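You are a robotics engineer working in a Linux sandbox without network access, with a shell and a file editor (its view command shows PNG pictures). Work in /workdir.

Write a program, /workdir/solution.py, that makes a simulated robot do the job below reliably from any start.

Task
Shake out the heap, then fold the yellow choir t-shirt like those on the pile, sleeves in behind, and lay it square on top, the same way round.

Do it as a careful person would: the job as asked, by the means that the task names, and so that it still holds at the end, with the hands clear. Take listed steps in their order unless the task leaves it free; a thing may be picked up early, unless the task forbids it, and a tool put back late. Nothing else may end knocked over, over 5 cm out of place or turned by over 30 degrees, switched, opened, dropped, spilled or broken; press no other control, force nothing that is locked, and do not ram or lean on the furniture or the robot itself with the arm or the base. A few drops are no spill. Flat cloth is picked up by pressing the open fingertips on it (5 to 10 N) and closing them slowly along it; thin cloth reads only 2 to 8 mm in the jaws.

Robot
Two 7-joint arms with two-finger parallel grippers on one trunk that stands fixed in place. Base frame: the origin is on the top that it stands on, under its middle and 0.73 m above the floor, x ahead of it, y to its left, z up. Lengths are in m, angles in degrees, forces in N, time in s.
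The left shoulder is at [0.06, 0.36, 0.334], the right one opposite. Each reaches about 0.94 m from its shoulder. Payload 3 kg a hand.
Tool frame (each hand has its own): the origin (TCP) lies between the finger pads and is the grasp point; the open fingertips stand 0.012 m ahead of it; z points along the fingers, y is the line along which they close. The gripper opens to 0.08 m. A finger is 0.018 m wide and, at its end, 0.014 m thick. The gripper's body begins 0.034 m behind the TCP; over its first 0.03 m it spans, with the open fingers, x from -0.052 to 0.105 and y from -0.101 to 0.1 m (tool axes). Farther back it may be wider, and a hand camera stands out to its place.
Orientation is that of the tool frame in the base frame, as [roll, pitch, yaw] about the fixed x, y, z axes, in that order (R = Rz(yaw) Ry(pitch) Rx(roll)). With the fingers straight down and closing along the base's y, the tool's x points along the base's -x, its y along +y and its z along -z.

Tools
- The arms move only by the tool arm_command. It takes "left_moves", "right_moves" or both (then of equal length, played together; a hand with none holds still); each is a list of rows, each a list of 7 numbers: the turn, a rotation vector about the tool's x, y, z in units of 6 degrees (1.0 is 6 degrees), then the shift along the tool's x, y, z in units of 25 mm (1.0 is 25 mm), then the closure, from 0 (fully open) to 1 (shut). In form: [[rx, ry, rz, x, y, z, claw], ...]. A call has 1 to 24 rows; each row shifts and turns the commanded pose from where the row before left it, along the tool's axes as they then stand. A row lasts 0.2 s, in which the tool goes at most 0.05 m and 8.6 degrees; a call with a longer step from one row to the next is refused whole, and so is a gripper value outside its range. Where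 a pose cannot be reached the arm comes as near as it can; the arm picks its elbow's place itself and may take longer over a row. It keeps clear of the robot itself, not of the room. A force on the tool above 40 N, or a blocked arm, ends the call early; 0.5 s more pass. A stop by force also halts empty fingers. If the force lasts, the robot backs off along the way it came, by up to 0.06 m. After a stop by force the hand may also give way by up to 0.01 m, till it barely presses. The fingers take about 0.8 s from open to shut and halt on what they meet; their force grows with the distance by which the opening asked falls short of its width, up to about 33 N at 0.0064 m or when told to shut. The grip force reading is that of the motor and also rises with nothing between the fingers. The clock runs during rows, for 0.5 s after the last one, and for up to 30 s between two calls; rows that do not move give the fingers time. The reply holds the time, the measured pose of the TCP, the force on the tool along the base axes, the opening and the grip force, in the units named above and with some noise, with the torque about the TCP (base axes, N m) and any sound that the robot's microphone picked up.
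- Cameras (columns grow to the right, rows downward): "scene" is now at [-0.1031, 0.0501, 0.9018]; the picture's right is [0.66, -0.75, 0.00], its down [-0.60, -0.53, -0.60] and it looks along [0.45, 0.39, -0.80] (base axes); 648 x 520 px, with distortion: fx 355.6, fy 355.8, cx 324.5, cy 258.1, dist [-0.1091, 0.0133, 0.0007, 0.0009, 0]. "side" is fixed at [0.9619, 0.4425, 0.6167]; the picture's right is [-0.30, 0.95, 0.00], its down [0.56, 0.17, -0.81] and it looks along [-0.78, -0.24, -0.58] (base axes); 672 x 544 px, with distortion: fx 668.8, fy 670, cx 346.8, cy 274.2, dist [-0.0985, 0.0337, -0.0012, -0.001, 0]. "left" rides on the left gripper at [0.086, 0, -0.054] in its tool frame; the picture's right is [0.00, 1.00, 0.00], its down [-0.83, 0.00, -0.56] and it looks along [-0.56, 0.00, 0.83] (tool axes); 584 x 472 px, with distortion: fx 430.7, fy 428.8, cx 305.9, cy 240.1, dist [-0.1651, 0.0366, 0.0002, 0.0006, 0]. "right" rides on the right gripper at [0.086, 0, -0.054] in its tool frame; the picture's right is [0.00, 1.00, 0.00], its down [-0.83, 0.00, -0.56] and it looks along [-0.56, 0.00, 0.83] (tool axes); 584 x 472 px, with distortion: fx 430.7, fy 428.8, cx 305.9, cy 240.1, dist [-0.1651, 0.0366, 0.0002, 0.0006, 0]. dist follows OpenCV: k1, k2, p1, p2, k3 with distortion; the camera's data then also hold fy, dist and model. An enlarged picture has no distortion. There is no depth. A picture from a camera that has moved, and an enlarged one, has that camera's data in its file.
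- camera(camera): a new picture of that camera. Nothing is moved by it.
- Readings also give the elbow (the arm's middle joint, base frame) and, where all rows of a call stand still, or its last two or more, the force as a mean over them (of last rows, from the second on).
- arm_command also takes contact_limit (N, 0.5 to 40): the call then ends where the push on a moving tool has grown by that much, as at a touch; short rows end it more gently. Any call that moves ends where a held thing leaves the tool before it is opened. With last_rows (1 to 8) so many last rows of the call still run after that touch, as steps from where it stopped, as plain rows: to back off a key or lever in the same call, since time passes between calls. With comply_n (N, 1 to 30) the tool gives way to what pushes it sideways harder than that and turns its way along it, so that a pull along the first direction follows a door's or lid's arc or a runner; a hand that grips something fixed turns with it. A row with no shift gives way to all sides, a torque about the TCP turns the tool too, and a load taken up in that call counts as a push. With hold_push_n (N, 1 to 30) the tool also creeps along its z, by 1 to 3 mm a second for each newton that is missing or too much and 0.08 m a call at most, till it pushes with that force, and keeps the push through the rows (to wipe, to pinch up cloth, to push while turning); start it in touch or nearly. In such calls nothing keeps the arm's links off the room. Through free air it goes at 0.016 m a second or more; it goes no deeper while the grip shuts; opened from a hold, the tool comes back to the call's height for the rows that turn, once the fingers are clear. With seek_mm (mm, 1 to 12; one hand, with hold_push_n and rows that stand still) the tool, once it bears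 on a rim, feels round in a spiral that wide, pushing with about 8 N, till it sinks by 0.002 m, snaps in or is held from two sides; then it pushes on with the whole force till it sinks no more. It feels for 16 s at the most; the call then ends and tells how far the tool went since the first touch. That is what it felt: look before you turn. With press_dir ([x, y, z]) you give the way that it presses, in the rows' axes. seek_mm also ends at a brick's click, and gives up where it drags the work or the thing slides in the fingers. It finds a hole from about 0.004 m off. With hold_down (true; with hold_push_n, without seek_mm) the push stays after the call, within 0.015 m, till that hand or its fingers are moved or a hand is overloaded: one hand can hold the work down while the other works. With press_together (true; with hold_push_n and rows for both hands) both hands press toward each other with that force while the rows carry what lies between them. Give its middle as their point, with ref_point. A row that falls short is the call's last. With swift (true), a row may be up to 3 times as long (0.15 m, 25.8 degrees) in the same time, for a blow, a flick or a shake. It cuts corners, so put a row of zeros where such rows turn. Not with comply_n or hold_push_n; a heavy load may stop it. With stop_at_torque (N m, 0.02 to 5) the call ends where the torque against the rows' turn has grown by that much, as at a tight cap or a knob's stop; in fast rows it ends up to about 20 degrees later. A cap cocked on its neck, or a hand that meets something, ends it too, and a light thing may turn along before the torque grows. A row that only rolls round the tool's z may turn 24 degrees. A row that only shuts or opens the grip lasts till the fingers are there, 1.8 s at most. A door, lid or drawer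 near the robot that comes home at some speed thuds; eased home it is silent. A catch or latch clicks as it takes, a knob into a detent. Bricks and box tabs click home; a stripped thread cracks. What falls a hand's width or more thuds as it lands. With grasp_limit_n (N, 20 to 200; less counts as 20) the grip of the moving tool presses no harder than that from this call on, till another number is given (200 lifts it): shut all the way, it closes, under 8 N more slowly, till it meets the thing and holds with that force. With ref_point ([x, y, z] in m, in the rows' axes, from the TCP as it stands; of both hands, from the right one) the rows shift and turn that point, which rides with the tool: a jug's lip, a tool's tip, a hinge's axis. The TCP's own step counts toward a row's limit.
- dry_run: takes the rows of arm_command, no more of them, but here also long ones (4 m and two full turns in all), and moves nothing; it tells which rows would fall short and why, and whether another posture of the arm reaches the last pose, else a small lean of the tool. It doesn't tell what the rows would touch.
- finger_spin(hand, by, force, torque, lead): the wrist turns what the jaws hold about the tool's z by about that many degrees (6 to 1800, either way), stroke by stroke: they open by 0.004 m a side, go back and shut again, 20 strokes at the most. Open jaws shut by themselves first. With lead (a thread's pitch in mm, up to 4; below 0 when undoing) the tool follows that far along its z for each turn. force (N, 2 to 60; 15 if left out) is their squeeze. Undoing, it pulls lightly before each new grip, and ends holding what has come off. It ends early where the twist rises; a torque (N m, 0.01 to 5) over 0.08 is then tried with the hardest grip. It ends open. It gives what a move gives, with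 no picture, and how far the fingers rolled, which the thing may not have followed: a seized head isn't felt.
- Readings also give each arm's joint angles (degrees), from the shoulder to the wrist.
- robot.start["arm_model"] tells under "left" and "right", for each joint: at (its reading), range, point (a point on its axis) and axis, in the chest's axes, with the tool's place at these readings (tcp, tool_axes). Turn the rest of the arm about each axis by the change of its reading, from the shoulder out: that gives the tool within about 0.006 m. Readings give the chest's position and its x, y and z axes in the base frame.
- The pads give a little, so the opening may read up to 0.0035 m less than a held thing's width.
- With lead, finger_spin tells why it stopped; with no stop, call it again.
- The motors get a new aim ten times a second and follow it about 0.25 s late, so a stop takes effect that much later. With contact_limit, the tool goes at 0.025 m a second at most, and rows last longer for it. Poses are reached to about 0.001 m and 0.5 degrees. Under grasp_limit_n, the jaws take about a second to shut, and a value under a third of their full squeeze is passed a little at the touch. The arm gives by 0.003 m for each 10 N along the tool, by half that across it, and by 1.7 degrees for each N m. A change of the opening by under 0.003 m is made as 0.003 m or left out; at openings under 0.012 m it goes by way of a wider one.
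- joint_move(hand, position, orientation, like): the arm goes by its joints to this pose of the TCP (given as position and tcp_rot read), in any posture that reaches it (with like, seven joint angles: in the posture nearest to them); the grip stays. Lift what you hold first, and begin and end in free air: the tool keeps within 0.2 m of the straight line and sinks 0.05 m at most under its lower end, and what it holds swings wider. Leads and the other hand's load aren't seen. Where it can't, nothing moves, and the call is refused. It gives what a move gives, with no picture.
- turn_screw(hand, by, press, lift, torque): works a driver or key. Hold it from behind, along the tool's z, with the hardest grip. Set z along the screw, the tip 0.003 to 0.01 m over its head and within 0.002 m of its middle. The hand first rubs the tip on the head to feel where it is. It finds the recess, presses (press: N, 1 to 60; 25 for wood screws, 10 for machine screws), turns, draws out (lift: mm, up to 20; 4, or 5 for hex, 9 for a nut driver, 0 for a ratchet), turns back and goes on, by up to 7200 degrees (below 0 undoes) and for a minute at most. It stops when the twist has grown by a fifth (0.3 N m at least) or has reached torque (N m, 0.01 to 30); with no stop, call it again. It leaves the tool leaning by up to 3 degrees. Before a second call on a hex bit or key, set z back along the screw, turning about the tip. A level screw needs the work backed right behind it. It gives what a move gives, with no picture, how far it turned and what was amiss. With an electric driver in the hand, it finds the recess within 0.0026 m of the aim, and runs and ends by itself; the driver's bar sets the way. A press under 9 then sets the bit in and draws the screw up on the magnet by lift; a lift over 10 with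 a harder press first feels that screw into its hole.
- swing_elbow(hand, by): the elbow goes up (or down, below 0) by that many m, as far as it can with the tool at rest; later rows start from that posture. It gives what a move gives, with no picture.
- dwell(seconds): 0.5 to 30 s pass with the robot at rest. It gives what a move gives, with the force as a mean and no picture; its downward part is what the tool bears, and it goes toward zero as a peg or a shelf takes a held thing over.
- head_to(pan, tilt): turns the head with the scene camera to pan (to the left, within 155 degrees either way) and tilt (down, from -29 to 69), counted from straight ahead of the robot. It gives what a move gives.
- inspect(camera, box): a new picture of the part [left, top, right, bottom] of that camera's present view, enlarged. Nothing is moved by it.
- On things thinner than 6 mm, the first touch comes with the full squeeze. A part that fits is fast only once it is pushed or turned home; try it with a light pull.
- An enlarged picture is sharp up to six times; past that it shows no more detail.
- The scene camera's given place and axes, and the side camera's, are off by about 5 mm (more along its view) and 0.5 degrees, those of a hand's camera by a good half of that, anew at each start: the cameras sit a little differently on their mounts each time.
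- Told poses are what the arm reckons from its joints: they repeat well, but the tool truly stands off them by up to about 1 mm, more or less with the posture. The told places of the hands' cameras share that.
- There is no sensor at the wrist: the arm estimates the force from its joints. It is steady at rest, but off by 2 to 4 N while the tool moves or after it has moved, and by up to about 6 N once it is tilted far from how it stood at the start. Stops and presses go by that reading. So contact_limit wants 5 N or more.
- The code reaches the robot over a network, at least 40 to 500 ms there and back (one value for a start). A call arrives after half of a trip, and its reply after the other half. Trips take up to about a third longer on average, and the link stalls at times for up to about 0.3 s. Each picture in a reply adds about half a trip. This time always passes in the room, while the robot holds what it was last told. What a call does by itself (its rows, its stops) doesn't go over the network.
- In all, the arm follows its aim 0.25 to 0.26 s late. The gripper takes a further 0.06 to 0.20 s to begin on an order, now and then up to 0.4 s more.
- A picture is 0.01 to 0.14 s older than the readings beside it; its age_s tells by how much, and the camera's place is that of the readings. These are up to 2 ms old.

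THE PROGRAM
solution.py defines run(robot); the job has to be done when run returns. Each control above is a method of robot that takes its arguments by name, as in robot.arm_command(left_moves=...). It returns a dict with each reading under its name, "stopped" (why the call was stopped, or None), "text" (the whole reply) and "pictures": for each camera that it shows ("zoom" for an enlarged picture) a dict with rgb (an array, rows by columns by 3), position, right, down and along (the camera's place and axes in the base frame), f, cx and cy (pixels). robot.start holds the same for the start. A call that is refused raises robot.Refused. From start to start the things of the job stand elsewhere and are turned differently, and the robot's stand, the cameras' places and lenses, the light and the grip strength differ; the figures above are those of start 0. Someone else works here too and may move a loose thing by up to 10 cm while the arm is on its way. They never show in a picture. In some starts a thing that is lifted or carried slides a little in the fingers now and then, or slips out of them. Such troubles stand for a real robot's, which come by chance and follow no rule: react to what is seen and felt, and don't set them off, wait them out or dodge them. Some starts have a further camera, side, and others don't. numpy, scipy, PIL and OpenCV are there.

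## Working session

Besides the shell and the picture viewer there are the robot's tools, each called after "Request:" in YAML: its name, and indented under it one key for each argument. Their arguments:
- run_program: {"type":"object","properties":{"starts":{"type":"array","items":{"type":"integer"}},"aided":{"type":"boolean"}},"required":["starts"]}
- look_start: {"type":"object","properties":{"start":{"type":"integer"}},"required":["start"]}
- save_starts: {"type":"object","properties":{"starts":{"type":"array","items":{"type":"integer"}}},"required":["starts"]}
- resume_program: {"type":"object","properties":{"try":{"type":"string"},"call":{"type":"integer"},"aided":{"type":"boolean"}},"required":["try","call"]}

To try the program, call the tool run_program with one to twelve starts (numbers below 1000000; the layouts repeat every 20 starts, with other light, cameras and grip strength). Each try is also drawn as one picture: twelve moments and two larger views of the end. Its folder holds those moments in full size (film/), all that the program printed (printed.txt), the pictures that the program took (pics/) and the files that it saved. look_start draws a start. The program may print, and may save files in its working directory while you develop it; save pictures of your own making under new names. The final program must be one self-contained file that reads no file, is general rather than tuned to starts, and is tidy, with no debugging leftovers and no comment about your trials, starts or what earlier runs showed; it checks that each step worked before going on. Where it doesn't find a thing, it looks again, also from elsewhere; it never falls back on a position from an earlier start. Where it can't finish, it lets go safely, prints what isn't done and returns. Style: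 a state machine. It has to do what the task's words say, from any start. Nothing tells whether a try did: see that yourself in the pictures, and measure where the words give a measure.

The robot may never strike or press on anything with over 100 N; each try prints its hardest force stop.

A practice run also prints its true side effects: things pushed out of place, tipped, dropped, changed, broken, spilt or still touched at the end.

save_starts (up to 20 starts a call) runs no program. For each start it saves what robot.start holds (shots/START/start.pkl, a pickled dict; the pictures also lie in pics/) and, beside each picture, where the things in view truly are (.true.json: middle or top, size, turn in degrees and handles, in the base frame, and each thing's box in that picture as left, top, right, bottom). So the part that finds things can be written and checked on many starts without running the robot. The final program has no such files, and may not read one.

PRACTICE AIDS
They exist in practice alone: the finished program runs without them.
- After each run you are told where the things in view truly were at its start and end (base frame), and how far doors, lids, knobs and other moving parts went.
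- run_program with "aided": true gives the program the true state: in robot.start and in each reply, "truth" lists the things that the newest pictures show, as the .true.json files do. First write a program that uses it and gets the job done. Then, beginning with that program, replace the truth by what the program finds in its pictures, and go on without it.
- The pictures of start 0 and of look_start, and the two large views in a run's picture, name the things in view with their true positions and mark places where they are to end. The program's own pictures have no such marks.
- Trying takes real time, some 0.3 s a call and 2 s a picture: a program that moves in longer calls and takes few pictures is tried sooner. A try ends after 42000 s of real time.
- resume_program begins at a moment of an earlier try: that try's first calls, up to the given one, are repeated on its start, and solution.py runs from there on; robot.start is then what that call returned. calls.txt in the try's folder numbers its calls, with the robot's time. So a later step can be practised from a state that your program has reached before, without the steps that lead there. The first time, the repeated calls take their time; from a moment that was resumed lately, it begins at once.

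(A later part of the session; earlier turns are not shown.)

```bash
cd /workdir; sed -n 640,1261p solution.py
```

```text
        for pan, place in ((40, (0.42, 0.62)), (40, (0.52, 0.0)), (0, (0.44, 0.3)), (-40, None)):
            if place:
                self.arms.transfer(LEFT, to(place, 0.33, yaw=-45, lean=(0, 0)))
            self.turn_head(pan, 54)
            yield self.picture("scene")

    def close_up(self, hand, place, half, height=0.003):
        return View(self.picture(hand), (place - half, place + half), height)

    def look_at_pile(self, height):
        """Views the pile from above with the left hand's camera."""
        over = self.pile.origin + (0.04, -0.05)
        self.arms.transfer(LEFT, to(over, 0.30, yaw=-90, lean=(0, -28)))
        return self.close_up(LEFT, self.pile.origin, 0.26, height)

    def flat_frame(self, slant=0.0):
        """Where the shirt is laid out; a slant of up to 1 leaves more room to halve it."""
        top = self.pile.at(PILE_HALF * [(-1, -1), (-1, 1)])[:, 1].min()
        top = min(top - 0.045 - 0.01 * slant, 0.03)
        inside = np.interp(slant, [0, 1], [0.212 + 0.17 * top, 0.245])
        return Frame((self.table_edge - inside, top), FLAT_ANGLE + 12 * slant)

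    def on_table(self, place, inward):
        """The place, moved inward until it is clear of the table's edge."""
        over = place[0] - (self.table_edge - 0.018)
        return place + inward * max(over, 0) / max(-inward[0], 0.5)

    def off_pile(self, place, gap):
        """The place, moved away from the pile until the open fingers are clear of it."""
        local = self.pile.local(place)
        away = local - np.clip(local, -PILE_HALF, PILE_HALF)
        return place + unit(away) @ self.pile.axes * max(gap / 2 + 0.038 - norm(away), 0)

    # ---- pinching

    def pinch(self, **pinches):
        """Takes up flat cloth with one hand or both; a hand that misses tries again wider."""
        arms = self.arms
        above = {hand: HOVER_Z + 0.3 * max(arms.point(hand)[2] - HOVER_Z, 0) for hand in pinches}
        arms.move(SWIFT, **{hand: [to(p.place, above[hand], yaw=p.yaw, lean=p.lean, gap=p.gap),
                                   to(p.place, HOVER_Z)] for hand, p in pinches.items()})
        for hand, p in pinches.items():
            arms.untwist(hand, p.twist)
        pinches = self.aimed(pinches)
        for _ in range(3):
            with suppress(Overload):
                self.press_and_close({hand: p._replace(place=self.off_pile(p.place, p.gap))
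                                      for hand, p in pinches.items()})
                arms.holding |= {hand for hand, p in pinches.items() if arms.gap(hand) > p.least}
            pinches = {hand: p._replace(place=p.place + 0.006 * p.inward,
                                        gap=min(p.gap + 0.014, 0.07))
                       for hand, p in pinches.items() if hand not in arms.holding}
            if not pinches:
                self.misses = 0
                return
            arms.move(**{hand: [to(arms.point(hand), 0.03),
                                to(self.off_pile(p.place, p.gap), 0.04, gap=p.gap)]
                         for hand, p in pinches.items()})
        raise Trouble("the fingers found no hold")

    def aimed(self, pinches):
        """The pinches, checked by what the hands' cameras see; those at a corner are corrected."""
        aimed = {}
        for hand, p in pinches.items():
            close_up = self.close_up(hand, p.place, 0.064, self.view.height)
            close_up.forget(close_up.points[..., 0] > self.table_edge - 0.008)
            free = p.corner and p.place[0] < self.table_edge - 0.03
            shift, agreement = self.view.offset_to(close_up, 0.034 if free else 0.004)
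            if agreement < 0.75:
                raise Trouble("the shirt is no longer where it was seen")
            if free:
                self.errors.append(self.view.shift + shift)
                self.shift = np.median(self.errors, 0)
            aimed[hand] = p._replace(place=p.place + shift * free)
        return aimed

    def press_and_close(self, pinches):
        arms, ways, heights = self.arms, {}, {}
        for hand, p in pinches.items():
            lean = levelled(hand, p.place, p.yaw, p.lean)
            tilt = norm(lean + bow(hand, np.r_[p.place, 0]))
            heights[hand] = TOUCH_Z + 0.006 * np.sin(np.radians(tilt)) + 0.6 * (p.least - THINNEST)
            ways[hand] = [to(p.place, 0.036, gap=p.gap, lean=lean),
                          to(p.place, heights[hand] + 0.004), to(p.place, heights[hand])]
        arms.move(**ways)
        rows = int(np.ceil(max(p.gap for p in pinches.values()) / 0.009))
        shares = np.r_[np.linspace(1, 0, rows + 1), 0, 0]
        if any(norm(p.place - SHOULDER_OF[hand]) < STIFF_WITHIN and p.least <= THINNEST
               for hand, p in pinches.items()):
            arms.feel_down(heights)
            arms.jiggle({hand: p.gap * shares for hand, p in pinches.items()})
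        else:
            arms.jiggle({hand: p.gap * np.r_[1, 1, shares] for hand, p in pinches.items()},
                        hold_push_n=7)

    # ---- states

    def survey(self):
        """Finds the pile and which way round it lies."""
        for picture in self.first_views():
            view = View(picture, WHOLE_TABLE, PILE_TOP - 0.006)
            fits = [find_pile(view, view.points[piece].mean(0), 0, 180, 0.06)
                    for piece in pieces(view.cloth, 0.015)[:2]]
            pile, seen = max(fits, key=lambda fit: fit[1], default=(None, 0))
            notes = print_place(view, pile, PILE_HALF) if seen > 0.55 else None
            if notes is not None:
                self.pile = pile if notes[1] > 0 else Frame(pile.origin, pile.angle + 180)
                self.view = View(picture, WHOLE_TABLE, 0.03)
                self.view.leave_out(self.pile, (0.025, 0.025))
                return self.take_heap if self.view.keep_largest(HEAP_AREA) else self.search
        print("Not done: no pile of folded shirts was found.")
        return None

    def first_views(self):
        if "scene" in self.robot.start["pictures"]:
            yield self.robot.start["pictures"]["scene"]
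        self.arms.park([RIGHT, LEFT])
        yield from self.search_views()

    def search(self):
        """Looks all over the table for the shirt; where there is none, it lies on the pile."""
        self.arms.park()
        for picture in self.search_views():
            self.view = View(picture, WHOLE_TABLE, 0.03)
            self.view.leave_out(self.pile, (0.04, 0.04))
            if self.view.keep_largest(HEAP_AREA):
                return self.take_heap
        return self.check

    def take_heap(self):
        """The left hand takes the heap by its top, or a flat heap by what it feels."""
        arms, place = self.arms, self.view.middle
        if place[1] < LEFT_REACH_Y:
            return self.take_end
        arms.park([RIGHT])
        self.turn_head(*WORK_HEAD)
        for _ in range(3):
            yaw = wrapped(heading(place - SHOULDER_OF[LEFT]) - 60)
            arms.move(SWIFT, left=[to(place, 0.21, yaw=yaw, gap=0.056,
                                      lean=25 * Frame((0, 0), yaw).along)])
            view = self.close_up(LEFT, place, 0.24, 0.03)
            view.leave_out(self.pile, (0.025, 0.025))
            if not view.keep_largest():
                return self.search
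            depth = cv2.distanceTransform(view.cloth.astype(np.uint8), cv2.DIST_L2, 3)
            place, earlier = view.points[np.unravel_index(depth.argmax(), depth.shape)], place
            if norm(place - earlier) < 0.06:
                break
        place = self.off_pile(place, 0.07)
        arms.move(BRISK, left=[to(place, 0.12, lean=levelled(LEFT, place, yaw))])
        for z in (0.056, TOUCH_Z - 0.005) if view.area < 0.04 else (TOUCH_Z - 0.005,):
            if self.grab(place, 0.056, z):
                arms.move(BRISK, left=[to(place, 0.36)])
                return self.hang
        raise Trouble("the heap was missed")

    def grab(self, place, free_z, z):
        """Sinks the open left hand, from a free height on by feel, and shuts it."""
        arms = self.arms
        arms.move(left=[to(place, free_z, gap=0.056)])
        if z < free_z:
            arms.move(left=[to(place, z)], contact_limit=8)
        arms.jiggle({LEFT: np.r_[np.linspace(0.045, 0, 5), 0]})
        arms.move(left=[to(place, arms.point(LEFT)[2] + 0.04)])
        if arms.gap(LEFT) > THINNEST:
            arms.holding.add(LEFT)
        return LEFT in arms.holding

    def hang(self):
        """Shakes the shirt from one hand and draws it onto the table, its lowest corner last."""
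        arms = self.arms
        hand, = arms.holding
        self.lays = 0
        self.turn_head(*WORK_HEAD)
        top = np.array([0.41, -0.05, 0.60])
        arms.move(BRISK, **{hand: [to(top, top[2], yaw=YAW_MIDDLE[hand], lean=(0, 0))]})
        arms.shake(2)
        length = self.hanging_length(top)
        if hand == RIGHT and length > 0.38:
            arms.move(right=[to(top, length + 0.02), to((top[0], -0.09 - length), 0.12)])
            return self.take_second_corner
        run = min(0.27, length - 0.04)
        end = top[:2] - (0, run + 0.02)
        arms.move(**{hand: [to(top, length + 0.02), to(end, length - run), to(end, 0.07)]})
        arms.let_go([hand])
        return self.take_end

    def take_end(self):
        """The right hand takes the end of the shirt that lies farthest to the left."""
        self.arms.park()
        if not self.look():
            return self.search
        self.pinch(right=corner_pinch(RIGHT, *self.view.tip(np.array([0, 1.0]))))
        return self.hang

    def hanging_length(self, top):
        drops, sides = np.meshgrid(np.arange(0, 0.54, CELL), np.arange(-0.16, 0.12, CELL),
                                   indexing="ij")
        cloth, _, _ = classify(self.picture("scene"), top + np.dstack([0 * drops, sides, -drops]))
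        found = pieces(morph(cloth, cv2.MORPH_CLOSE, 9), 0.003)
        return float(np.clip(drops[found[0]].max(), 0.2, 0.5)) if found else 0.35

    def take_second_corner(self):
        if not self.look():
            raise Trouble("the trailing shirt is not to be seen")
        self.pinch(left=corner_pinch(LEFT, *self.view.tip(np.array([0, 1.0]))))
        return self.spread

    def spread(self):
        """Shakes the shirt between two opposite corners and draws it in over the table's edge."""
        arms = self.arms
        half = min(norm(arms.point(LEFT) - arms.point(RIGHT)) + 0.015, 0.47) / 2
        edge, middle = self.table_edge, -0.18

        def both(*way):
            return {hand: [to((x, middle + side * width), z, yaw=YAW_MIDDLE[hand], lean=(0, 0))
                           for x, z, width in way] for hand, side in zip(HANDS, (1, -1))}

        arms.move(BRISK, **both((0.5, 0.42, half - 0.02), (edge + 0.055, 0.42, half)))
        arms.shake(1)
        way = both((edge + 0.075, 0.13, half), (edge - 0.095, 0.09, half))
        arms.move(left=way[LEFT] + [to((0.2, middle + half - 0.07), 0.06)],
                  right=way[RIGHT] + [to((0.34, middle - half - 0.04), 0.07)])
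        arms.let_go([LEFT])
        arms.park([LEFT])
        return self.choose_holds

    def choose_holds(self):
        """Adds a shoulder to the right hand's hold, where that is the hem corner below it."""
        arms = self.arms
        if not self.look():
            raise Trouble("the spread shirt is not to be seen")
        shoulders_show = self.fit_shirt() > 0.8 and self.view.area > 0.08
        if (shoulders_show and self.within_reach(self.face)
                or norm(self.shirt.local(arms.point(RIGHT)) - HEM_HOLD) > 0.11
                or self.seen(0.04, 0.18, -0.01, 0.08, band=0.014) < 0.6):
            arms.let_go([RIGHT])
            return self.assess
        pinch = self.shoulder_pinch()
        span = norm(np.r_[pinch.place, TOUCH_Z] - arms.point(RIGHT))
        self.holds = {LEFT: SHOULDER_HOLD,
                      RIGHT: np.array([HEM_HOLD[0], SHOULDER_HOLD[1] + min(span, 0.38)])}
        self.pinch(left=pinch)
        return self.lay_by_side

    @property
    def face(self):
        """The side of the shirt, as the sign of u, that the left hand needs to lay it print up."""
        return 1 if self.print_up else -1

    def within_reach(self, side):
        """Whether the left hand can take that shoulder and the right hand the other one."""
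        return abs(wrapped(heading(side * self.shirt.across) - 84)) < 100

    def fit_shirt(self):
        """Finds how the shirt lies; tells how well its collar and shoulders are seen."""
        view = self.view
        whole = view.fit(SHIRT, view.middle, 0, 180, 0.12)
        yokes = [view.fit(YOKE, whole.at(YOKE.middle), whole.angle, 10, 0.03),
                 view.fit(YOKE, view.middle, 0, 180, 0.22)]
        seen = [view.match(YOKE, yoke).mean() for yoke in yokes]
        best = int(seen[1] > seen[0] + 0.2)
        self.shirt = yokes[best] if seen[best] > 0.75 else whole
        chest = Frame(self.shirt.at((0, 0.14)), self.shirt.angle)
        self.print_up = print_place(view, chest, (0.08, 0.06)) is not None
        return seen[best]

    def seen(self, u0, u1, v0, v1, band):
        """How well the cloth's edge follows a stretch of the shirt's outline."""
        u, v = SHIRT.rim.T
        stretch = (u >= u0) & (u <= u1) & (v >= v0) & (v <= v1)
        return float(self.view.match(SHIRT, self.shirt, band)[stretch].mean())

    def shoulder_pinch(self):
        shirt = self.shirt
        outward = unit(np.array([0.47, -0.88]) @ shirt.axes)
        place = self.view.edge(shirt.at(SHOULDER_HOLD), outward) - 0.01 * outward
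        return Pinch(self.on_table(place, -shirt.across), closing_along(shirt.across, -90),
                     -outward)

    def take_hem(self):
        """The right hand takes what is most like a hem corner, rather not close to its shoulder."""
        view, shirt = self.view, self.shirt
        cloth = view.points[view.cloth]
        options = []
        for side in (-1, 1):
            corner = shirt.at((side * SIDE_U, HEM_V))
            outward = unit(np.array([side, 1]) @ shirt.axes)
            nearest = cloth[np.argmin(norm(cloth - corner))]
            tip, inward = view.tip(outward, nearest)
            reach = norm(tip - SHOULDER_OF[RIGHT])
            if reach > 0.25 and norm(tip - self.arms.point(RIGHT)[:2]) > 0.1:
                options.append((norm(tip - corner) + 0.02 * (reach < 0.32), tip, inward))
        miss, tip, inward = min(options, key=lambda option: option[0], default=(1, None, None))
        if miss > 0.08:
            tip, inward = view.tip(unit(view.middle - self.arms.point(RIGHT)[:2]))
        self.arms.move(right=[to(self.arms.point(RIGHT), max(self.arms.point(RIGHT)[2], 0.15))])
        self.pinch(right=corner_pinch(RIGHT, self.on_table(tip, inward), inward))
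        return self.hang

    def lay_by_side(self):
        """Shakes the shirt by one side and lays it print up: outward, or inward, which turns it."""
        slant = self.print_up * (1.0 if self.lays else 0.45)
< truncated lines 304-330 >
...* shirt.across), 90), shirt.at((0, 0.05))
        if (norm(neck - SHOULDER_OF[RIGHT]) < 0.38
                or neck[1] < np.interp(line, [-20, 70, 160, 184], [-0.1, -0.35, -0.35, -0.2])):
            return self.take_hem
        near = RIGHT if line < 90 else LEFT
        pinches = {}
        for hand, side, yaw, lean in zip(HANDS, (left, -left), (line - 180, line), parting(line)):
            outward = side * shirt.across
            rim = self.view.edge(shirt.at((side * 0.124, 0.049)), -shirt.along, 0.035)
            twist = 0.3 * abs(line - 90) if hand == near else REST_TWIST[hand]
            pinches[hand] = Pinch(self.on_table(rim + 0.012 * shirt.along, -outward), yaw,
                                  shirt.along, lean=abs(lean) * outward, twist=twist)
        first = pinches[near]
        self.arms.transfer(near, to(first.place, HOVER_Z, yaw=first.yaw, lean=first.lean),
                           first.twist)
        self.pinch(**pinches)
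        return self.lay_by_shoulders

    def carry(self, pace, span, way):
        """Moves both holds as one: each step gives their middle, height, line and wrists' leans."""
        ways = {LEFT: [], RIGHT: []}
        for middle, z, line, *leans in way:
            hands = Frame(middle, line)
            for hand, side, lean in zip(HANDS, (1, -1), leans or parting(line)):
                ways[hand].append(to(hands.at((0, side * span / 2)), z, yaw=line - 90 - 90 * side,
                                     lean=lean * hands.along))
        self.arms.move(pace, **ways)

    def lay_by_shoulders(self):
        """Draws the shirt's shoulders taut, shakes it by them and lays it out, hem first."""
        arms, flat = self.arms, self.flat_frame()
        left, right = (arms.point(hand)[:2] for hand in HANDS)
        start, taken, high = (left + right) / 2, wrapped(heading(left - right), 90), (0.45, -0.15)
        self.carry(BRISK, norm(left - right), [
            (start + (high - start) * k, min(0.1 + 0.9 * k, 0.55), taken + (70 - taken) * k)
            for k in np.linspace(0, 1, 6)])
        left, right = (arms.point(hand) for hand in HANDS)
        arms.move(right=[{"point": left + 0.32 * unit(right - left)}], contact_limit=6)
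        span = max(norm(left - arms.point(RIGHT)) - 0.03, norm(left - right) + 0.002)
        self.carry(STEADY, span, [(high, 0.55, 70)])
        arms.shake(2)
        flat = Frame(flat.at((0.4 * (span - 0.25), 0)), flat.angle)
        self.carry(STEADY, span, [
            (flat.at((0.03, 0.36)), 0.45, 45, 0, 12),
            (flat.at((0, 0.465)), 0.425, 26, 0, 17),
            (flat.at((0, 0.44)), 0.365, 26, 3, 14),
            (flat.at((0.015, 0.33)), 0.27, 28, 18, 5),
            (flat.at((0.012, 0.16)), 0.13, 24, 20, 3),
            (flat.at((0, 0.05)), 0.028, 13, 14, 0)])
        arms.let_go(HANDS)
        return self.assess

    def assess(self):
        """Looks at the shirt on the table and chooses how to go on."""
        self.arms.park()
        if not self.look():
            return self.search
        view = self.view
        self.lays += 1
        if view.area < 0.04:
            return self.take_heap
        yoke = self.fit_shirt()
        if yoke < np.interp(view.area, [0.075, 0.085, 0.1, 0.11], [1, 0.75, 0.75, 0.55]):
            return self.take_hem if view.area > 0.055 else self.take_heap
        shirt, flat = self.shirt, self.flat_frame(0.5)
        if (yoke < 0.75 and not self.print_up or abs(wrapped(shirt.angle - flat.angle)) > 28
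                or norm(shirt.at(SHIRT.middle) - flat.at(SHIRT.middle)) > 0.12
                or self.seen(-0.11, 0.07, 0.4, 0.5, band=0.035) < 0.75):
            return self.take_shoulders if self.lays < 4 else self.take_hem
        if self.print_up:
            chest, _ = self.square_to_edge(HEM_V)
            angle = np.clip(FLAT_ANGLE, chest.angle, chest.angle + 3)
            self.shirt = Frame(Frame(chest.origin, angle).at((0, -NOTES_V)), angle)
        near_clear, far_clear = self.chest_clear(SEAM)
        far_sleeve_out, far_side_out = self.covers(SLEEVE_ROOT, (0.116, FOLD_V))
        if (self.print_up and far_side_out and near_clear and far_clear
                and self.lies_flat() and self.has_room()):
            return self.halve
        if self.lays < 6 and (far_sleeve_out or far_side_out and far_clear):
            return self.take_side
        return self.take_hem

    def chest_clear(self, seam):
        """For either side, whether no sleeve or deep fold lies across the chest."""
        sleeves_out = self.covers(SLEEVE_ROOT * (-1, 1), SLEEVE_ROOT)
        return [self.view.seam(self.shirt, side) < (DEEP_FOLD if out else seam)
                for side, out in zip((-1, 1), sleeves_out)]

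    def covers(self, *places):
        return self.view.read(self.view.cloth, self.shirt.at(places))

    def square_to_edge(self, v):
        """The frame at the print that is square to the cloth's edge near v, and how far that is."""
        view = self.view
        chest = Frame(self.shirt.at((0, NOTES_V)), self.shirt.angle)
        notes = print_place(view, chest, (0.2, 0.2))
        if notes is None:
            raise Trouble("the print does not show")
        chest, across = Frame(chest.at(notes), chest.angle), np.linspace(-0.1, 0.06, 9)
        rim = [view.edge(chest.at((u, v - NOTES_V)), chest.along, 0.045) for u in across]
        slope, distance = np.polyfit(across, chest.local(rim)[:, 1], 1)
        return Frame(chest.origin, chest.angle - np.degrees(np.arctan(slope))), distance

    def lies_flat(self):
        inside = SHIRT.inside
        body = self.shirt.at(inside[(np.abs(inside[:, 0]) < 0.11) & (SHIRT.depth(inside) > 0.025)])
        near_side_out, sleeve_in_way = self.covers((-0.135, FOLD_V), (-0.195, FOLD_V))
        return (self.view.read(self.view.bare, body[body[:, 0] < self.table_edge - 0.01]).sum() <= 2
                and near_side_out and not sleeve_in_way
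                and self.seen(-0.1, 0.07, 0.4, 0.5, band=0.024) > 0.8)

    def has_room(self):
        """Whether the arms can take the middle of the shirt's sides without crowding each other."""
        near, far = self.shirt.at([(-SIDE_U, FOLD_V), (SIDE_U, FOLD_V)])
        return (self.shirt.angle > FLAT_ANGLE - 1 and norm(near - SHOULDER_OF[RIGHT]) > 0.17
                and near[0] > 0.195 and far[0] < self.table_edge + 0.015)

    def take_side(self):
        """Takes the flat shirt again by its far shoulder and hem corner."""
        shirt = self.shirt
        outward = unit(shirt.across + shirt.along)
        tip, _ = self.view.tip(outward, shirt.at(HEM_HOLD), 0.14)
        if norm(tip - shirt.at(HEM_HOLD)) > 0.08:
            return self.take_hem
        hem = Pinch(self.on_table(tip - 0.014 * outward, -shirt.across),
                    closing_along(shirt.across, 90), -outward)
        shoulder = self.shoulder_pinch()
        self.holds = {LEFT: shirt.local(shoulder.place), RIGHT: shirt.local(hem.place)}
        self.arms.transfer(RIGHT, to(hem.place, HOVER_Z, yaw=hem.yaw))
        self.pinch(left=shoulder, right=hem)
        return self.lay_by_side

    def halve(self):
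        """Lifts the shirt by the middle of its sides and lays it down, its lower half behind."""
        arms, view, shirt = self.arms, self.view, self.shirt
        hem = np.mean([shirt.local(view.edge(shirt.at((u, HEM_V)), shirt.along))[1]
                       for u in (-0.1, -0.05, 0.0)])
        fold = 0.512 * hem
        pinches = {}
        for hand, side, yaw, slant in ((LEFT, 1, -180, 18), (RIGHT, -1, 0, 4)):
            outward = side * shirt.across
            place = view.edge(shirt.at((side * SIDE_U, fold)), outward, 0.05) - 0.011 * outward
            pinches[hand] = Pinch(self.on_table(place, -outward), closing_along(shirt.along, yaw),
                                  -outward, lean=slant * shirt.across)
        self.pinch(**pinches)
        start = {hand: arms.point(hand)[:2] for hand in HANDS}
        half, middle = norm(start[LEFT] - start[RIGHT]) / 2, (start[LEFT] + start[RIGHT]) / 2
        end = np.array([self.table_edge - 0.05, min(-0.095, self.flat_frame().origin[1] - 0.135)])

        def both(*way):
            return {hand: [to(Frame(centre, angle).at((side * half, 0)), z, yaw=angle - side * 90,
                              lean=pinches[hand].lean * angle / shirt.angle)
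                           for centre, angle, z in way] for hand, side in zip(HANDS, (1, -1))}

        back = end - (0.22, 0)
        turn = [(middle + (back - middle) * k ** 2, shirt.angle * (1 - k), min(0.1 + k, 0.25))
                for k in (0, 0.15, 0.35, 0.55, 0.78, 1)]
        arms.move(**both(*turn, (end - (0.21, 0), 0, 0.215), (end - (0.12, 0), 0, 0.15),
                         (end, 0, 0.028)))
        arms.let_go(HANDS)
        self.shirt = Frame(end - (fold, 0), 0)
        return self.take_fold

    def take_fold(self):
        """Checks the halved shirt and the pile, and pinches all layers at the side fold's ends."""
        self.arms.park()
        if not self.look(0.007):
            return self.search
        length = self.fit_halved()
        view, shirt = self.view, self.shirt
        if abs(length - FOLD_V) > 0.023 or not all(self.chest_clear(1.45 * SEAM)):
            return self.take_heap
        pile, seen = find_pile(self.look_at_pile(PILE_TOP - 0.008), self.pile.origin,
                               self.pile.angle, 45, 0.12)
        if seen < 0.6:
            return self.survey
        self.pile = pile
        shoulder = shirt.local(view.edge(shirt.at((-0.1, 0.025)), -shirt.along))[1]
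        self.holds = {LEFT: np.array([-FOLD_U, length - 0.016]),
                      RIGHT: np.array([-FOLD_U, np.clip(shoulder + 0.02, 0.036, 0.06)])}
        self.pinch(left=Pinch(shirt.at(self.holds[LEFT]), shirt.angle - 180, np.zeros(2), 0.056,
                              1.4 * LAYER, 25 * shirt.along),
                   right=Pinch(shirt.at(self.holds[RIGHT]), shirt.angle + 180, shirt.along, 0.05,
                               3 * LAYER, -4 * shirt.along))
        self.holds = {hand: hold - (0, length / 2 + 0.003) for hand, hold in self.holds.items()}
        return self.stack

    def fit_halved(self):
        """Finds the halved shirt by its print and its fold; tells how long it is."""
        chest, fold = self.square_to_edge(FOLD_V)
        cloth = chest.local(self.view.points[self.view.cloth])
        collar = cloth[np.abs(cloth[:, 0]) < FOLD_U, 1].min()
        self.shirt = Frame(chest.at((0, collar)), chest.angle)
        return fold - collar

    def stack(self):
        """Lays the hanging shirt on the pile in an S, which folds both its sides behind."""
        arms, pile = self.arms, self.pile

        def both(*way, pull=0.0):
            ways = {LEFT: [], RIGHT: []}
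            for u, z in way:
                share = np.interp(u, [-0.067, 0.094], [0, 1])
                leans = {LEFT: (26 + 3 * share, 10 * share),
                         RIGHT: (-14 + 10 * share, -8 - 18 * share)}
                for hand, side in zip(HANDS, (-1, 1)):
                    place = pile.at((u - pull * (hand == LEFT), self.holds[hand][1]))
                    ways[hand].append(to(place, PILE_TOP + z, yaw=pile.angle + side * 180,
                                         lean=leans[hand]))
            return ways

        arms.move(**{hand: [to(arms.point(hand), 0.38)] for hand in HANDS})
        arms.move(**both((-0.131, 0.33)))
        arms.move(SLOW, **both((-0.076, 0.23), (-0.011, 0.14), (0.039, 0.15), (0.097, 0.2)))
        arms.move(SLOW, **both((0.064, 0.135), (0.004, 0.088), (-0.068, 0.028), pull=0.007))
        arms.let_go(HANDS)
        arms.move(**both((-0.082, 0.1), pull=0.007))
        return self.pat

    def pat(self):
        """Presses down the corner at which the two folds cross."""
        arms, corner = self.arms, self.pile.at((0.062, 0.088))
        arms.park()
        arms.move(BRISK, left=[to(corner, PILE_TOP + 0.07, yaw=-90, lean=(0, 0), gap=0.014)])
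        arms.move(left=[to(corner, PILE_TOP + 0.012)], contact_limit=8)
        arms.move(left=[to(corner, PILE_TOP + 0.1, gap=0.035)])
        return self.check

    def check(self):
        """Sees whether the shirt lies square on the pile, print up; else takes it off again."""
        view = self.look_at_pile(PILE_TOP + 0.005)
        view.keep_largest()
        over = np.abs(self.pile.local(view.points[view.cloth])) - PILE_HALF
        out = (over.max(1) > 0.018).sum() * CELL ** 2
        notes = print_place(view, self.pile, PILE_HALF)
        if out < 0.0001 and notes is not None and norm(notes - (0, 0.038)) < 0.025:
            self.arms.park([LEFT])
            self.done = True
            print("Done: the shirt lies folded on the pile.")
            return None
        return self.take_off if self.time_left > 250 else None

    def take_off(self):
        """Lifts a badly laid shirt off the pile."""
        place = self.pile.at((0, 0.04))
        self.arms.move(BRISK, left=[to(place, 0.17, yaw=-90, lean=levelled(LEFT, place, -90))])
        if not self.grab(place, PILE_TOP + 0.06, PILE_TOP + 0.012):
            raise Trouble("the badly laid shirt was missed")
        self.arms.move(left=[to(place, 0.45, lean=(0, 0))])
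        return self.hang

    def recover(self):
        """Goes on with a hand that still carries the shirt, or tries anew in another way."""
        arms = self.arms
        self.misses += 1
        if self.pile is None:
            return self.survey
        if self.snagged:
            return self.shake_off
        high = [hand for hand in sorted(arms.holding)
                if arms.point(hand)[2] > 0.1 and not arms.elbow_out(hand)]
        free = [hand for hand in HANDS if hand not in high[-1:]]
        arms.let_go(free)
        if not high:
            return (self.search, self.assess, self.take_end)[self.misses % 3]
        arms.park(free)
        return self.hang

    def shake_off(self):
        """Frees an open hand of the shirt, low over the middle of the table."""
        arms, hand, self.snagged = self.arms, self.snagged, None
        arms.let_go(HANDS)
        arms.park()
        arms.move(**{hand: [to((0.38, -0.17), 0.2, gap=0.035)]})
        arms.let_go([hand], FULL_GAP)
        arms.shake(1, [hand])
        return self.assess

    def give_up(self):
        print("Not done: the shirt does not lie folded on the pile.")
        try:
            self.arms.let_go([hand for hand in HANDS if hand not in sorted(self.arms.holding)[:1]])
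            for hand in list(self.arms.holding):
                self.arms.park([other for other in HANDS if other != hand])
                self.arms.move(**{hand: [to((0.38, -0.15), z, lean=(0, 0)) for z in (0.5, 0.08)]})
                self.arms.let_go([hand])
            self.arms.park()
        except (Trouble, self.robot.Refused) as trouble:
            print(f"The hands could not be cleared: {trouble}")


def run(robot):
    Job(robot).run()
```

```bash
cd /workdir; cat dev/checks2.py; echo ------; cat dev/checks.py; ls runs | tail -40
```

```text
from checks import *
TRUE={91:(.342,.219,6),92:(.325,.22,-15),93:(.319,.182,-22),94:(.34,.219,-10),102:(.319,.236,-5),107:(.328,.174,18),80:(.306,.204,5),81:(.349,.22,8),82:(.319,.236,-5),83:(.376,.177,4),84:(.32,.184,6),85:(.333,.164,-22),86:(.358,.227,10),87:(.328,.174,18),88:(.335,.221,8),89:(.344,.186,9),90:(.298,.225,3),96:(.326,.176,-12),68:(.335,.221,8),69:(.344,.186,9),70:(.298,.225,3),71:(.342,.219,6),72:(.325,.22,-15),73:(.319,.182,-22),74:(.34,.219,-10),75:(.324,.203,13),76:(.326,.176,-12),77:(.336,.208,-13),78:(.285,.188,-5),79:(.295,.196,-10)}
def states_of(d):
    calls,cams,pics,st=timeline(d)
    out=[]
    for (n,t,k),f in zip(cams,pics):
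        i=max([j for j,(ts,s) in enumerate(st) if ts<=t-0.05]+[0])
        out.append((t,f,st[i][1],i))
    return out,st
def ortho(pic,fr,h,half=0.17,res=0.001):
    g=np.mgrid[-half:half:res,-half:half:res]; v,u=g[0],-g[1]
    pts=np.dstack([fr.at(np.dstack([u,v])),np.full(u.shape,h)])
    return cv2.remap(pic['rgb'],*project(pic,pts),cv2.INTER_LINEAR)
if __name__=='__main__':
    tiles=[]
    for d in sorted(glob.glob(f'runs/{sys.argv[1]}_*')):
        n=int(d.split('start')[1]); S,st=states_of(d)
        lefts=[(t,f,s,i) for t,f,s,i in S if f.endswith('left.png') and abs(load(f)['position'][2]-0.33)<0.06 and load(f)['position'][1]>0.0 and load(f)['along'][1]>-0.3]
        pile=None
        for t,f,s,i in S:
            if not f.endswith('left.png'): continue
            pic=load(f)
            if s=='take_fold' and pic['position'][2]>0.25:
                o=np.array(TRUE[n][:2]) if n in TRUE else (0.33,0.2)
                v=View(pic,(o-0.26,o+0.26),PILE_TOP-0.008); pile,seen=find_pile(v,o,TRUE[n][2] if n in TRUE else 0,45,0.12)
            if pic['position'][2]>0.25 and pile is not None and (s=='check' or s=='take_off'):
                v=View(pic,(pile.origin-0.26,pile.origin+0.26),PILE_TOP+0.005); v.keep_largest()
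                loc=pile.local(v.points[v.cloth]); over=np.abs(loc)-PILE_HALF; out=(over.max(1)>0.018).sum()*CELL**2; notes=print_place(v,pile,PILE_HALF)
                ok=out<0.0001 and notes is not None and norm(notes-(0,0.042))<0.025
                print(n,t,'OK ' if ok else 'REJ','out cm2 %.1f'%(out*1e4),'notes',np.round(notes*1000),'over u-,u+,v-,v+',np.round(1000*np.array([-loc[:,0].min()-PILE_HALF[0],loc[:,0].max()-PILE_HALF[0],-loc[:,1].min()-PILE_HALF[1],loc[:,1].max()-PILE_HALF[1]])),'pile err',np.round(1000*pile.local(np.array(TRUE[n][:2]))) if n in TRUE else '',round(pile.angle,1))
                im=ortho(pic,pile,PILE_TOP+0.005,0.16)[...,::-1].copy(); im=cv2.convertScaleAbs(im,alpha=200/np.percentile(im.max(2),90))
                a,b=(PILE_HALF*1000).astype(int); cv2.rectangle(im,(160-a,160-b),(160+a,160+b),(255,0,0),1); cv2.rectangle(im,(145-a,145-b),(175+a,175+b),(255,255,255),1)
                cv2.putText(im,f'{n} {t:.0f}s '+('OK' if ok else 'REJ'),(3,14),0,0.55,(0,255,0) if ok else (0,0,255),2); tiles.append(im[:320,:320])
    while len(tiles)%5: tiles.append(np.zeros_like(tiles[0]))
    cv2.imwrite('dev/v.png',np.vstack([np.hstack(tiles[i:i+5]) for i in range(0,len(tiles),5)]))
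------
# all views of state `check` of clean runs: python3 dev/checks.py 025
import sys,glob,json,os,re,pickle; sys.path.insert(0,'/workdir/dev')
import numpy as np, cv2
import sol
from sol import *
def load(f):
    p=json.load(open(f[:-4]+'.json')); p['rgb']=cv2.imread(f)[...,::-1].copy(); return p
def timeline(d):
    calls=[l.split() for l in open(d+'/calls.txt')]
    cams=[(int(c[0]),float(c[1]),c[3]) for c in calls if c[3] in('camera','inspect')]
    pics=sorted(f for f in glob.glob(d+'/pics/*.png') if not os.path.basename(f).startswith('000'))
    st=[(int(m[1]),m[2]) for m in (re.match(r'(\d+) s: (\w+)',l) for l in open(d+'/printed.txt')) if m]
    return calls,cams,pics,st
if __name__=='__main__':
    d=sorted(glob.glob(f'runs/{sys.argv[1]}_*'))[1]
    calls,cams,pics,st=timeline(d)
    print(len(cams),len(pics)); print(cams[:12]); print([os.path.basename(p) for p in pics[:12]]); print(cams[-4:],[os.path.basename(p) for p in pics[-4:]]); print(st[:5])
022_start34
022_start35
022_start37
022_start45
022_start47
022_start50
022_start56
023_start28
024_start28
025_start68
025_start69
025_start70
025_start71
025_start72
025_start73
025_start74
025_start75
025_start76
025_start77
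025_start78
025_start79
026_start80
026_start81
026_start82
026_start83
026_start84
026_start85
026_start86
026_start87
026_start88
026_start89
026_start90
026_start96
027_start87
028_start102
028_start107
028_start91
028_start92
028_start93
028_start94
```

```bash
cd /workdir; sed -n 938,975p solution.py; python3 dev/checks2.py 028; cp dev/v.png dev/va.png; python3 dev/checks2.py 026; cp dev/v.png dev/vb.png; python3 dev/checks2.py 025; cp dev/v.png dev/vc.png
```

```text
        return self.hang

    def lay_by_side(self):
        """Shakes the shirt by one side and lays it print up: outward, or inward, which turns it."""
        slant = self.print_up * (1.0 if self.lays else 0.45)
        arms, flat = self.arms, self.flat_frame(slant)

        def both(*way):
            return {hand: [to(flat.at((u + (u_hold - SHOULDER_HOLD[0]) * self.face, v_hold)),
                              z + (u_hold - SHOULDER_HOLD[0]) * (z > 0.1),
                              yaw=flat.angle + 90 + YAW_MIDDLE[hand], lean=(0, 0)) for u, z in way]
                    for hand, (u_hold, v_hold) in self.holds.items()}

        arms.move(BRISK, **both((0.06, 0.44)))
        if not self.lays:
            self.holds[RIGHT] = HEM_HOLD
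            arms.move(right=both((0.06, 0.44))[RIGHT], contact_limit=6)
            self.holds[RIGHT] = np.array([HEM_HOLD[0], flat.local(arms.point(RIGHT))[1] - 0.002])
        arms.shake(1)
        if self.print_up:
            end = 0.1 + 0.028 * slant
            arms.move(**both((-0.205, 0.40), (-0.19, 0.30), (end - 0.148, 0.17), (end, 0.028)))
        else:
            arms.move(**both((0.25, 0.42), (0.27, 0.14), (0.14, 0.08), (-0.112, 0.04)))
        arms.let_go(HANDS)
        return self.assess

    def take_shoulders(self):
        """Takes the shirt by both shoulders, unless the arms would be in each other's way there."""
        shirt = self.shirt
        left = self.face if self.within_reach(self.face) else -self.face
        line, neck = wrapped(heading(left * shirt.across), 90), shirt.at((0, 0.05))
        if (norm(neck - SHOULDER_OF[RIGHT]) < 0.38
                or neck[1] < np.interp(line, [-20, 70, 160, 184], [-0.1, -0.35, -0.35, -0.2])):
            return self.take_hem
        near = RIGHT if line < 90 else LEFT
        pinches = {}
        for hand, side, yaw, lean in zip(HANDS, (left, -left), (line - 180, line), parting(line)):
102 255.2 OK  out cm2 0.0 notes [-9. 31.] over u-,u+,v-,v+ [ 2.  8.  1. 10.] pile err [ 2. -8.] -4.5
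107 903.0 OK  out cm2 0.0 notes [-5. 44.] over u-,u+,v-,v+ [ 3. 10.  4.  8.] pile err [-0. -1.] 20.0
91 207.6 OK  out cm2 0.0 notes [-1. 33.] over u-,u+,v-,v+ [-1.  2. -7. 12.] pile err [-2.  0.] 7.0
92 246.9 OK  out cm2 0.0 notes [-11.  30.] over u-,u+,v-,v+ [ 4.  3.  6. -1.] pile err [-3.  1.] -14.0
93 344.8 OK  out cm2 0.0 notes [-6. 34.] over u-,u+,v-,v+ [ 5.  4.  4. 11.] pile err [ 3. -0.] -21.0
94 281.0 OK  out cm2 0.6 notes [-19.  26.] over u-,u+,v-,v+ [20.  4.  4. -5.] pile err [-0. -2.] -9.5
80 185.6 OK  out cm2 0.0 notes [-12.  32.] over u-,u+,v-,v+ [10.  3. -1. 10.] pile err [ 4. -3.] 6.0
81 223.2 OK  out cm2 0.0 notes [-8. 30.] over u-,u+,v-,v+ [ 0.  6. 10. -1.] pile err [-2.  0.] 9.0
83 568.4 OK  out cm2 0.0 notes [-5. 38.] over u-,u+,v-,v+ [-0.  4. -6.  8.] pile err [ 0. -5.] 4.5
84 572.5 OK  out cm2 0.0 notes [-8. 30.] over u-,u+,v-,v+ [4. 2. 5. 0.] pile err [4. 3.] 6.5
85 1009.7 OK  out cm2 0.0 notes [-1. 38.] over u-,u+,v-,v+ [ 3. 11. -3. 14.] pile err [-1. -3.] -21.5
86 207.3 OK  out cm2 0.0 notes [-4. 33.] over u-,u+,v-,v+ [5. 3. 2. 7.] pile err [2. 1.] 10.5
88 201.8 OK  out cm2 0.0 notes [-4. 26.] over u-,u+,v-,v+ [ 2. -4. 17.  6.] pile err [-1.  2.] 9.5
89 184.9 OK  out cm2 0.0 notes [-8. 36.] over u-,u+,v-,v+ [5. 4. 1. 8.] pile err [4. 1.] 8.0
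90 229.0 OK  out cm2 0.0 notes [-9. 29.] over u-,u+,v-,v+ [ 6.  4. -5. -3.] pile err [ 2. -1.] 4.0
96 354.5 OK  out cm2 0.0 notes [-4. 24.] over u-,u+,v-,v+ [ 1.  5. 15.  1.] pile err [1. 2.] -11.0
68 292.5 OK  out cm2 0.0 notes [-20.  36.] over u-,u+,v-,v+ [12. -7.  8.  6.] pile err [ 2. -1.] 8.0
69 319.2 REJ out cm2 1.1 notes [-22.  29.] over u-,u+,v-,v+ [20. -8.  8. -6.] pile err [ 4. -1.] 9.5
69 533.2 REJ out cm2 0.0 notes [-28.  33.] over u-,u+,v-,v+ [16. -4.  7.  1.] pile err [ 4. -1.] 10.5
69 739.8 REJ out cm2 0.0 notes [-23.  30.] over u-,u+,v-,v+ [17. -7.  6.  6.] pile err [ 4. -1.] 10.5
69 1250.1 OK  out cm2 0.0 notes [-22.  39.] over u-,u+,v-,v+ [18. -8.  0. -2.] pile err [ 4. -1.] 10.5
70 289.1 REJ out cm2 0.0 notes [-24.  35.] over u-,u+,v-,v+ [14. -8. -2. -0.] pile err [ 0. -1.] 3.5
70 507.8 OK  out cm2 0.0 notes [-19.  34.] over u-,u+,v-,v+ [11.  6. -6.  2.] pile err [ 0. -1.] 3.5
71 183.8 OK  out cm2 0.0 notes [-20.  28.] over u-,u+,v-,v+ [14. -3.  4. -2.] pile err [-2.  0.] 6.5
72 477.3 OK  out cm2 0.0 notes [-16.  34.] over u-,u+,v-,v+ [13. -2. 13.  7.] pile err [1. 2.] -14.5
73 769.3 OK  out cm2 0.0 notes [-17.  34.] over u-,u+,v-,v+ [11. -8. -3.  2.] pile err [ 1. -4.] -23.5
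74 490.1 OK  out cm2 0.0 notes [-23.  33.] over u-,u+,v-,v+ [13. -7. -1.  1.] pile err [2. 0.] -9.5
75 225.8 OK  out cm2 0.0 notes [-11.  33.] over u-,u+,v-,v+ [13. -4. -2.  4.] pile err [-1.  0.] 15.0
76 271.2 REJ out cm2 6.6 notes [-27.  38.] over u-,u+,v-,v+ [26. -1.  2.  8.] pile err [-0. -1.] -10.5
76 484.1 OK  out cm2 0.0 notes [-20.  33.] over u-,u+,v-,v+ [11.  1. -5.  2.] pile err [ 2. -2.] -12.5
76 700.2 REJ out cm2 0.4 notes [-27.  39.] over u-,u+,v-,v+ [20. -3. -5. 16.] pile err [ 2. -2.] -12.0
76 1044.1 REJ out cm2 2.4 notes [-27.  36.] over u-,u+,v-,v+ [23. -7.  8. 13.] pile err [-0. -1.] -10.5
77 175.3 REJ out cm2 0.6 notes [-22.  29.] over u-,u+,v-,v+ [19. -9.  7. -3.] pile err [3. 2.] -12.5
78 166.5 REJ out cm2 0.1 notes [-22.  30.] over u-,u+,v-,v+ [18. -7.  2.  4.] pile err [0. 0.] -4.5
79 166.4 OK  out cm2 0.0 notes [-12.  32.] over u-,u+,v-,v+ [12. -2.  1. 10.] pile err [-0. -3.] -9.0
```

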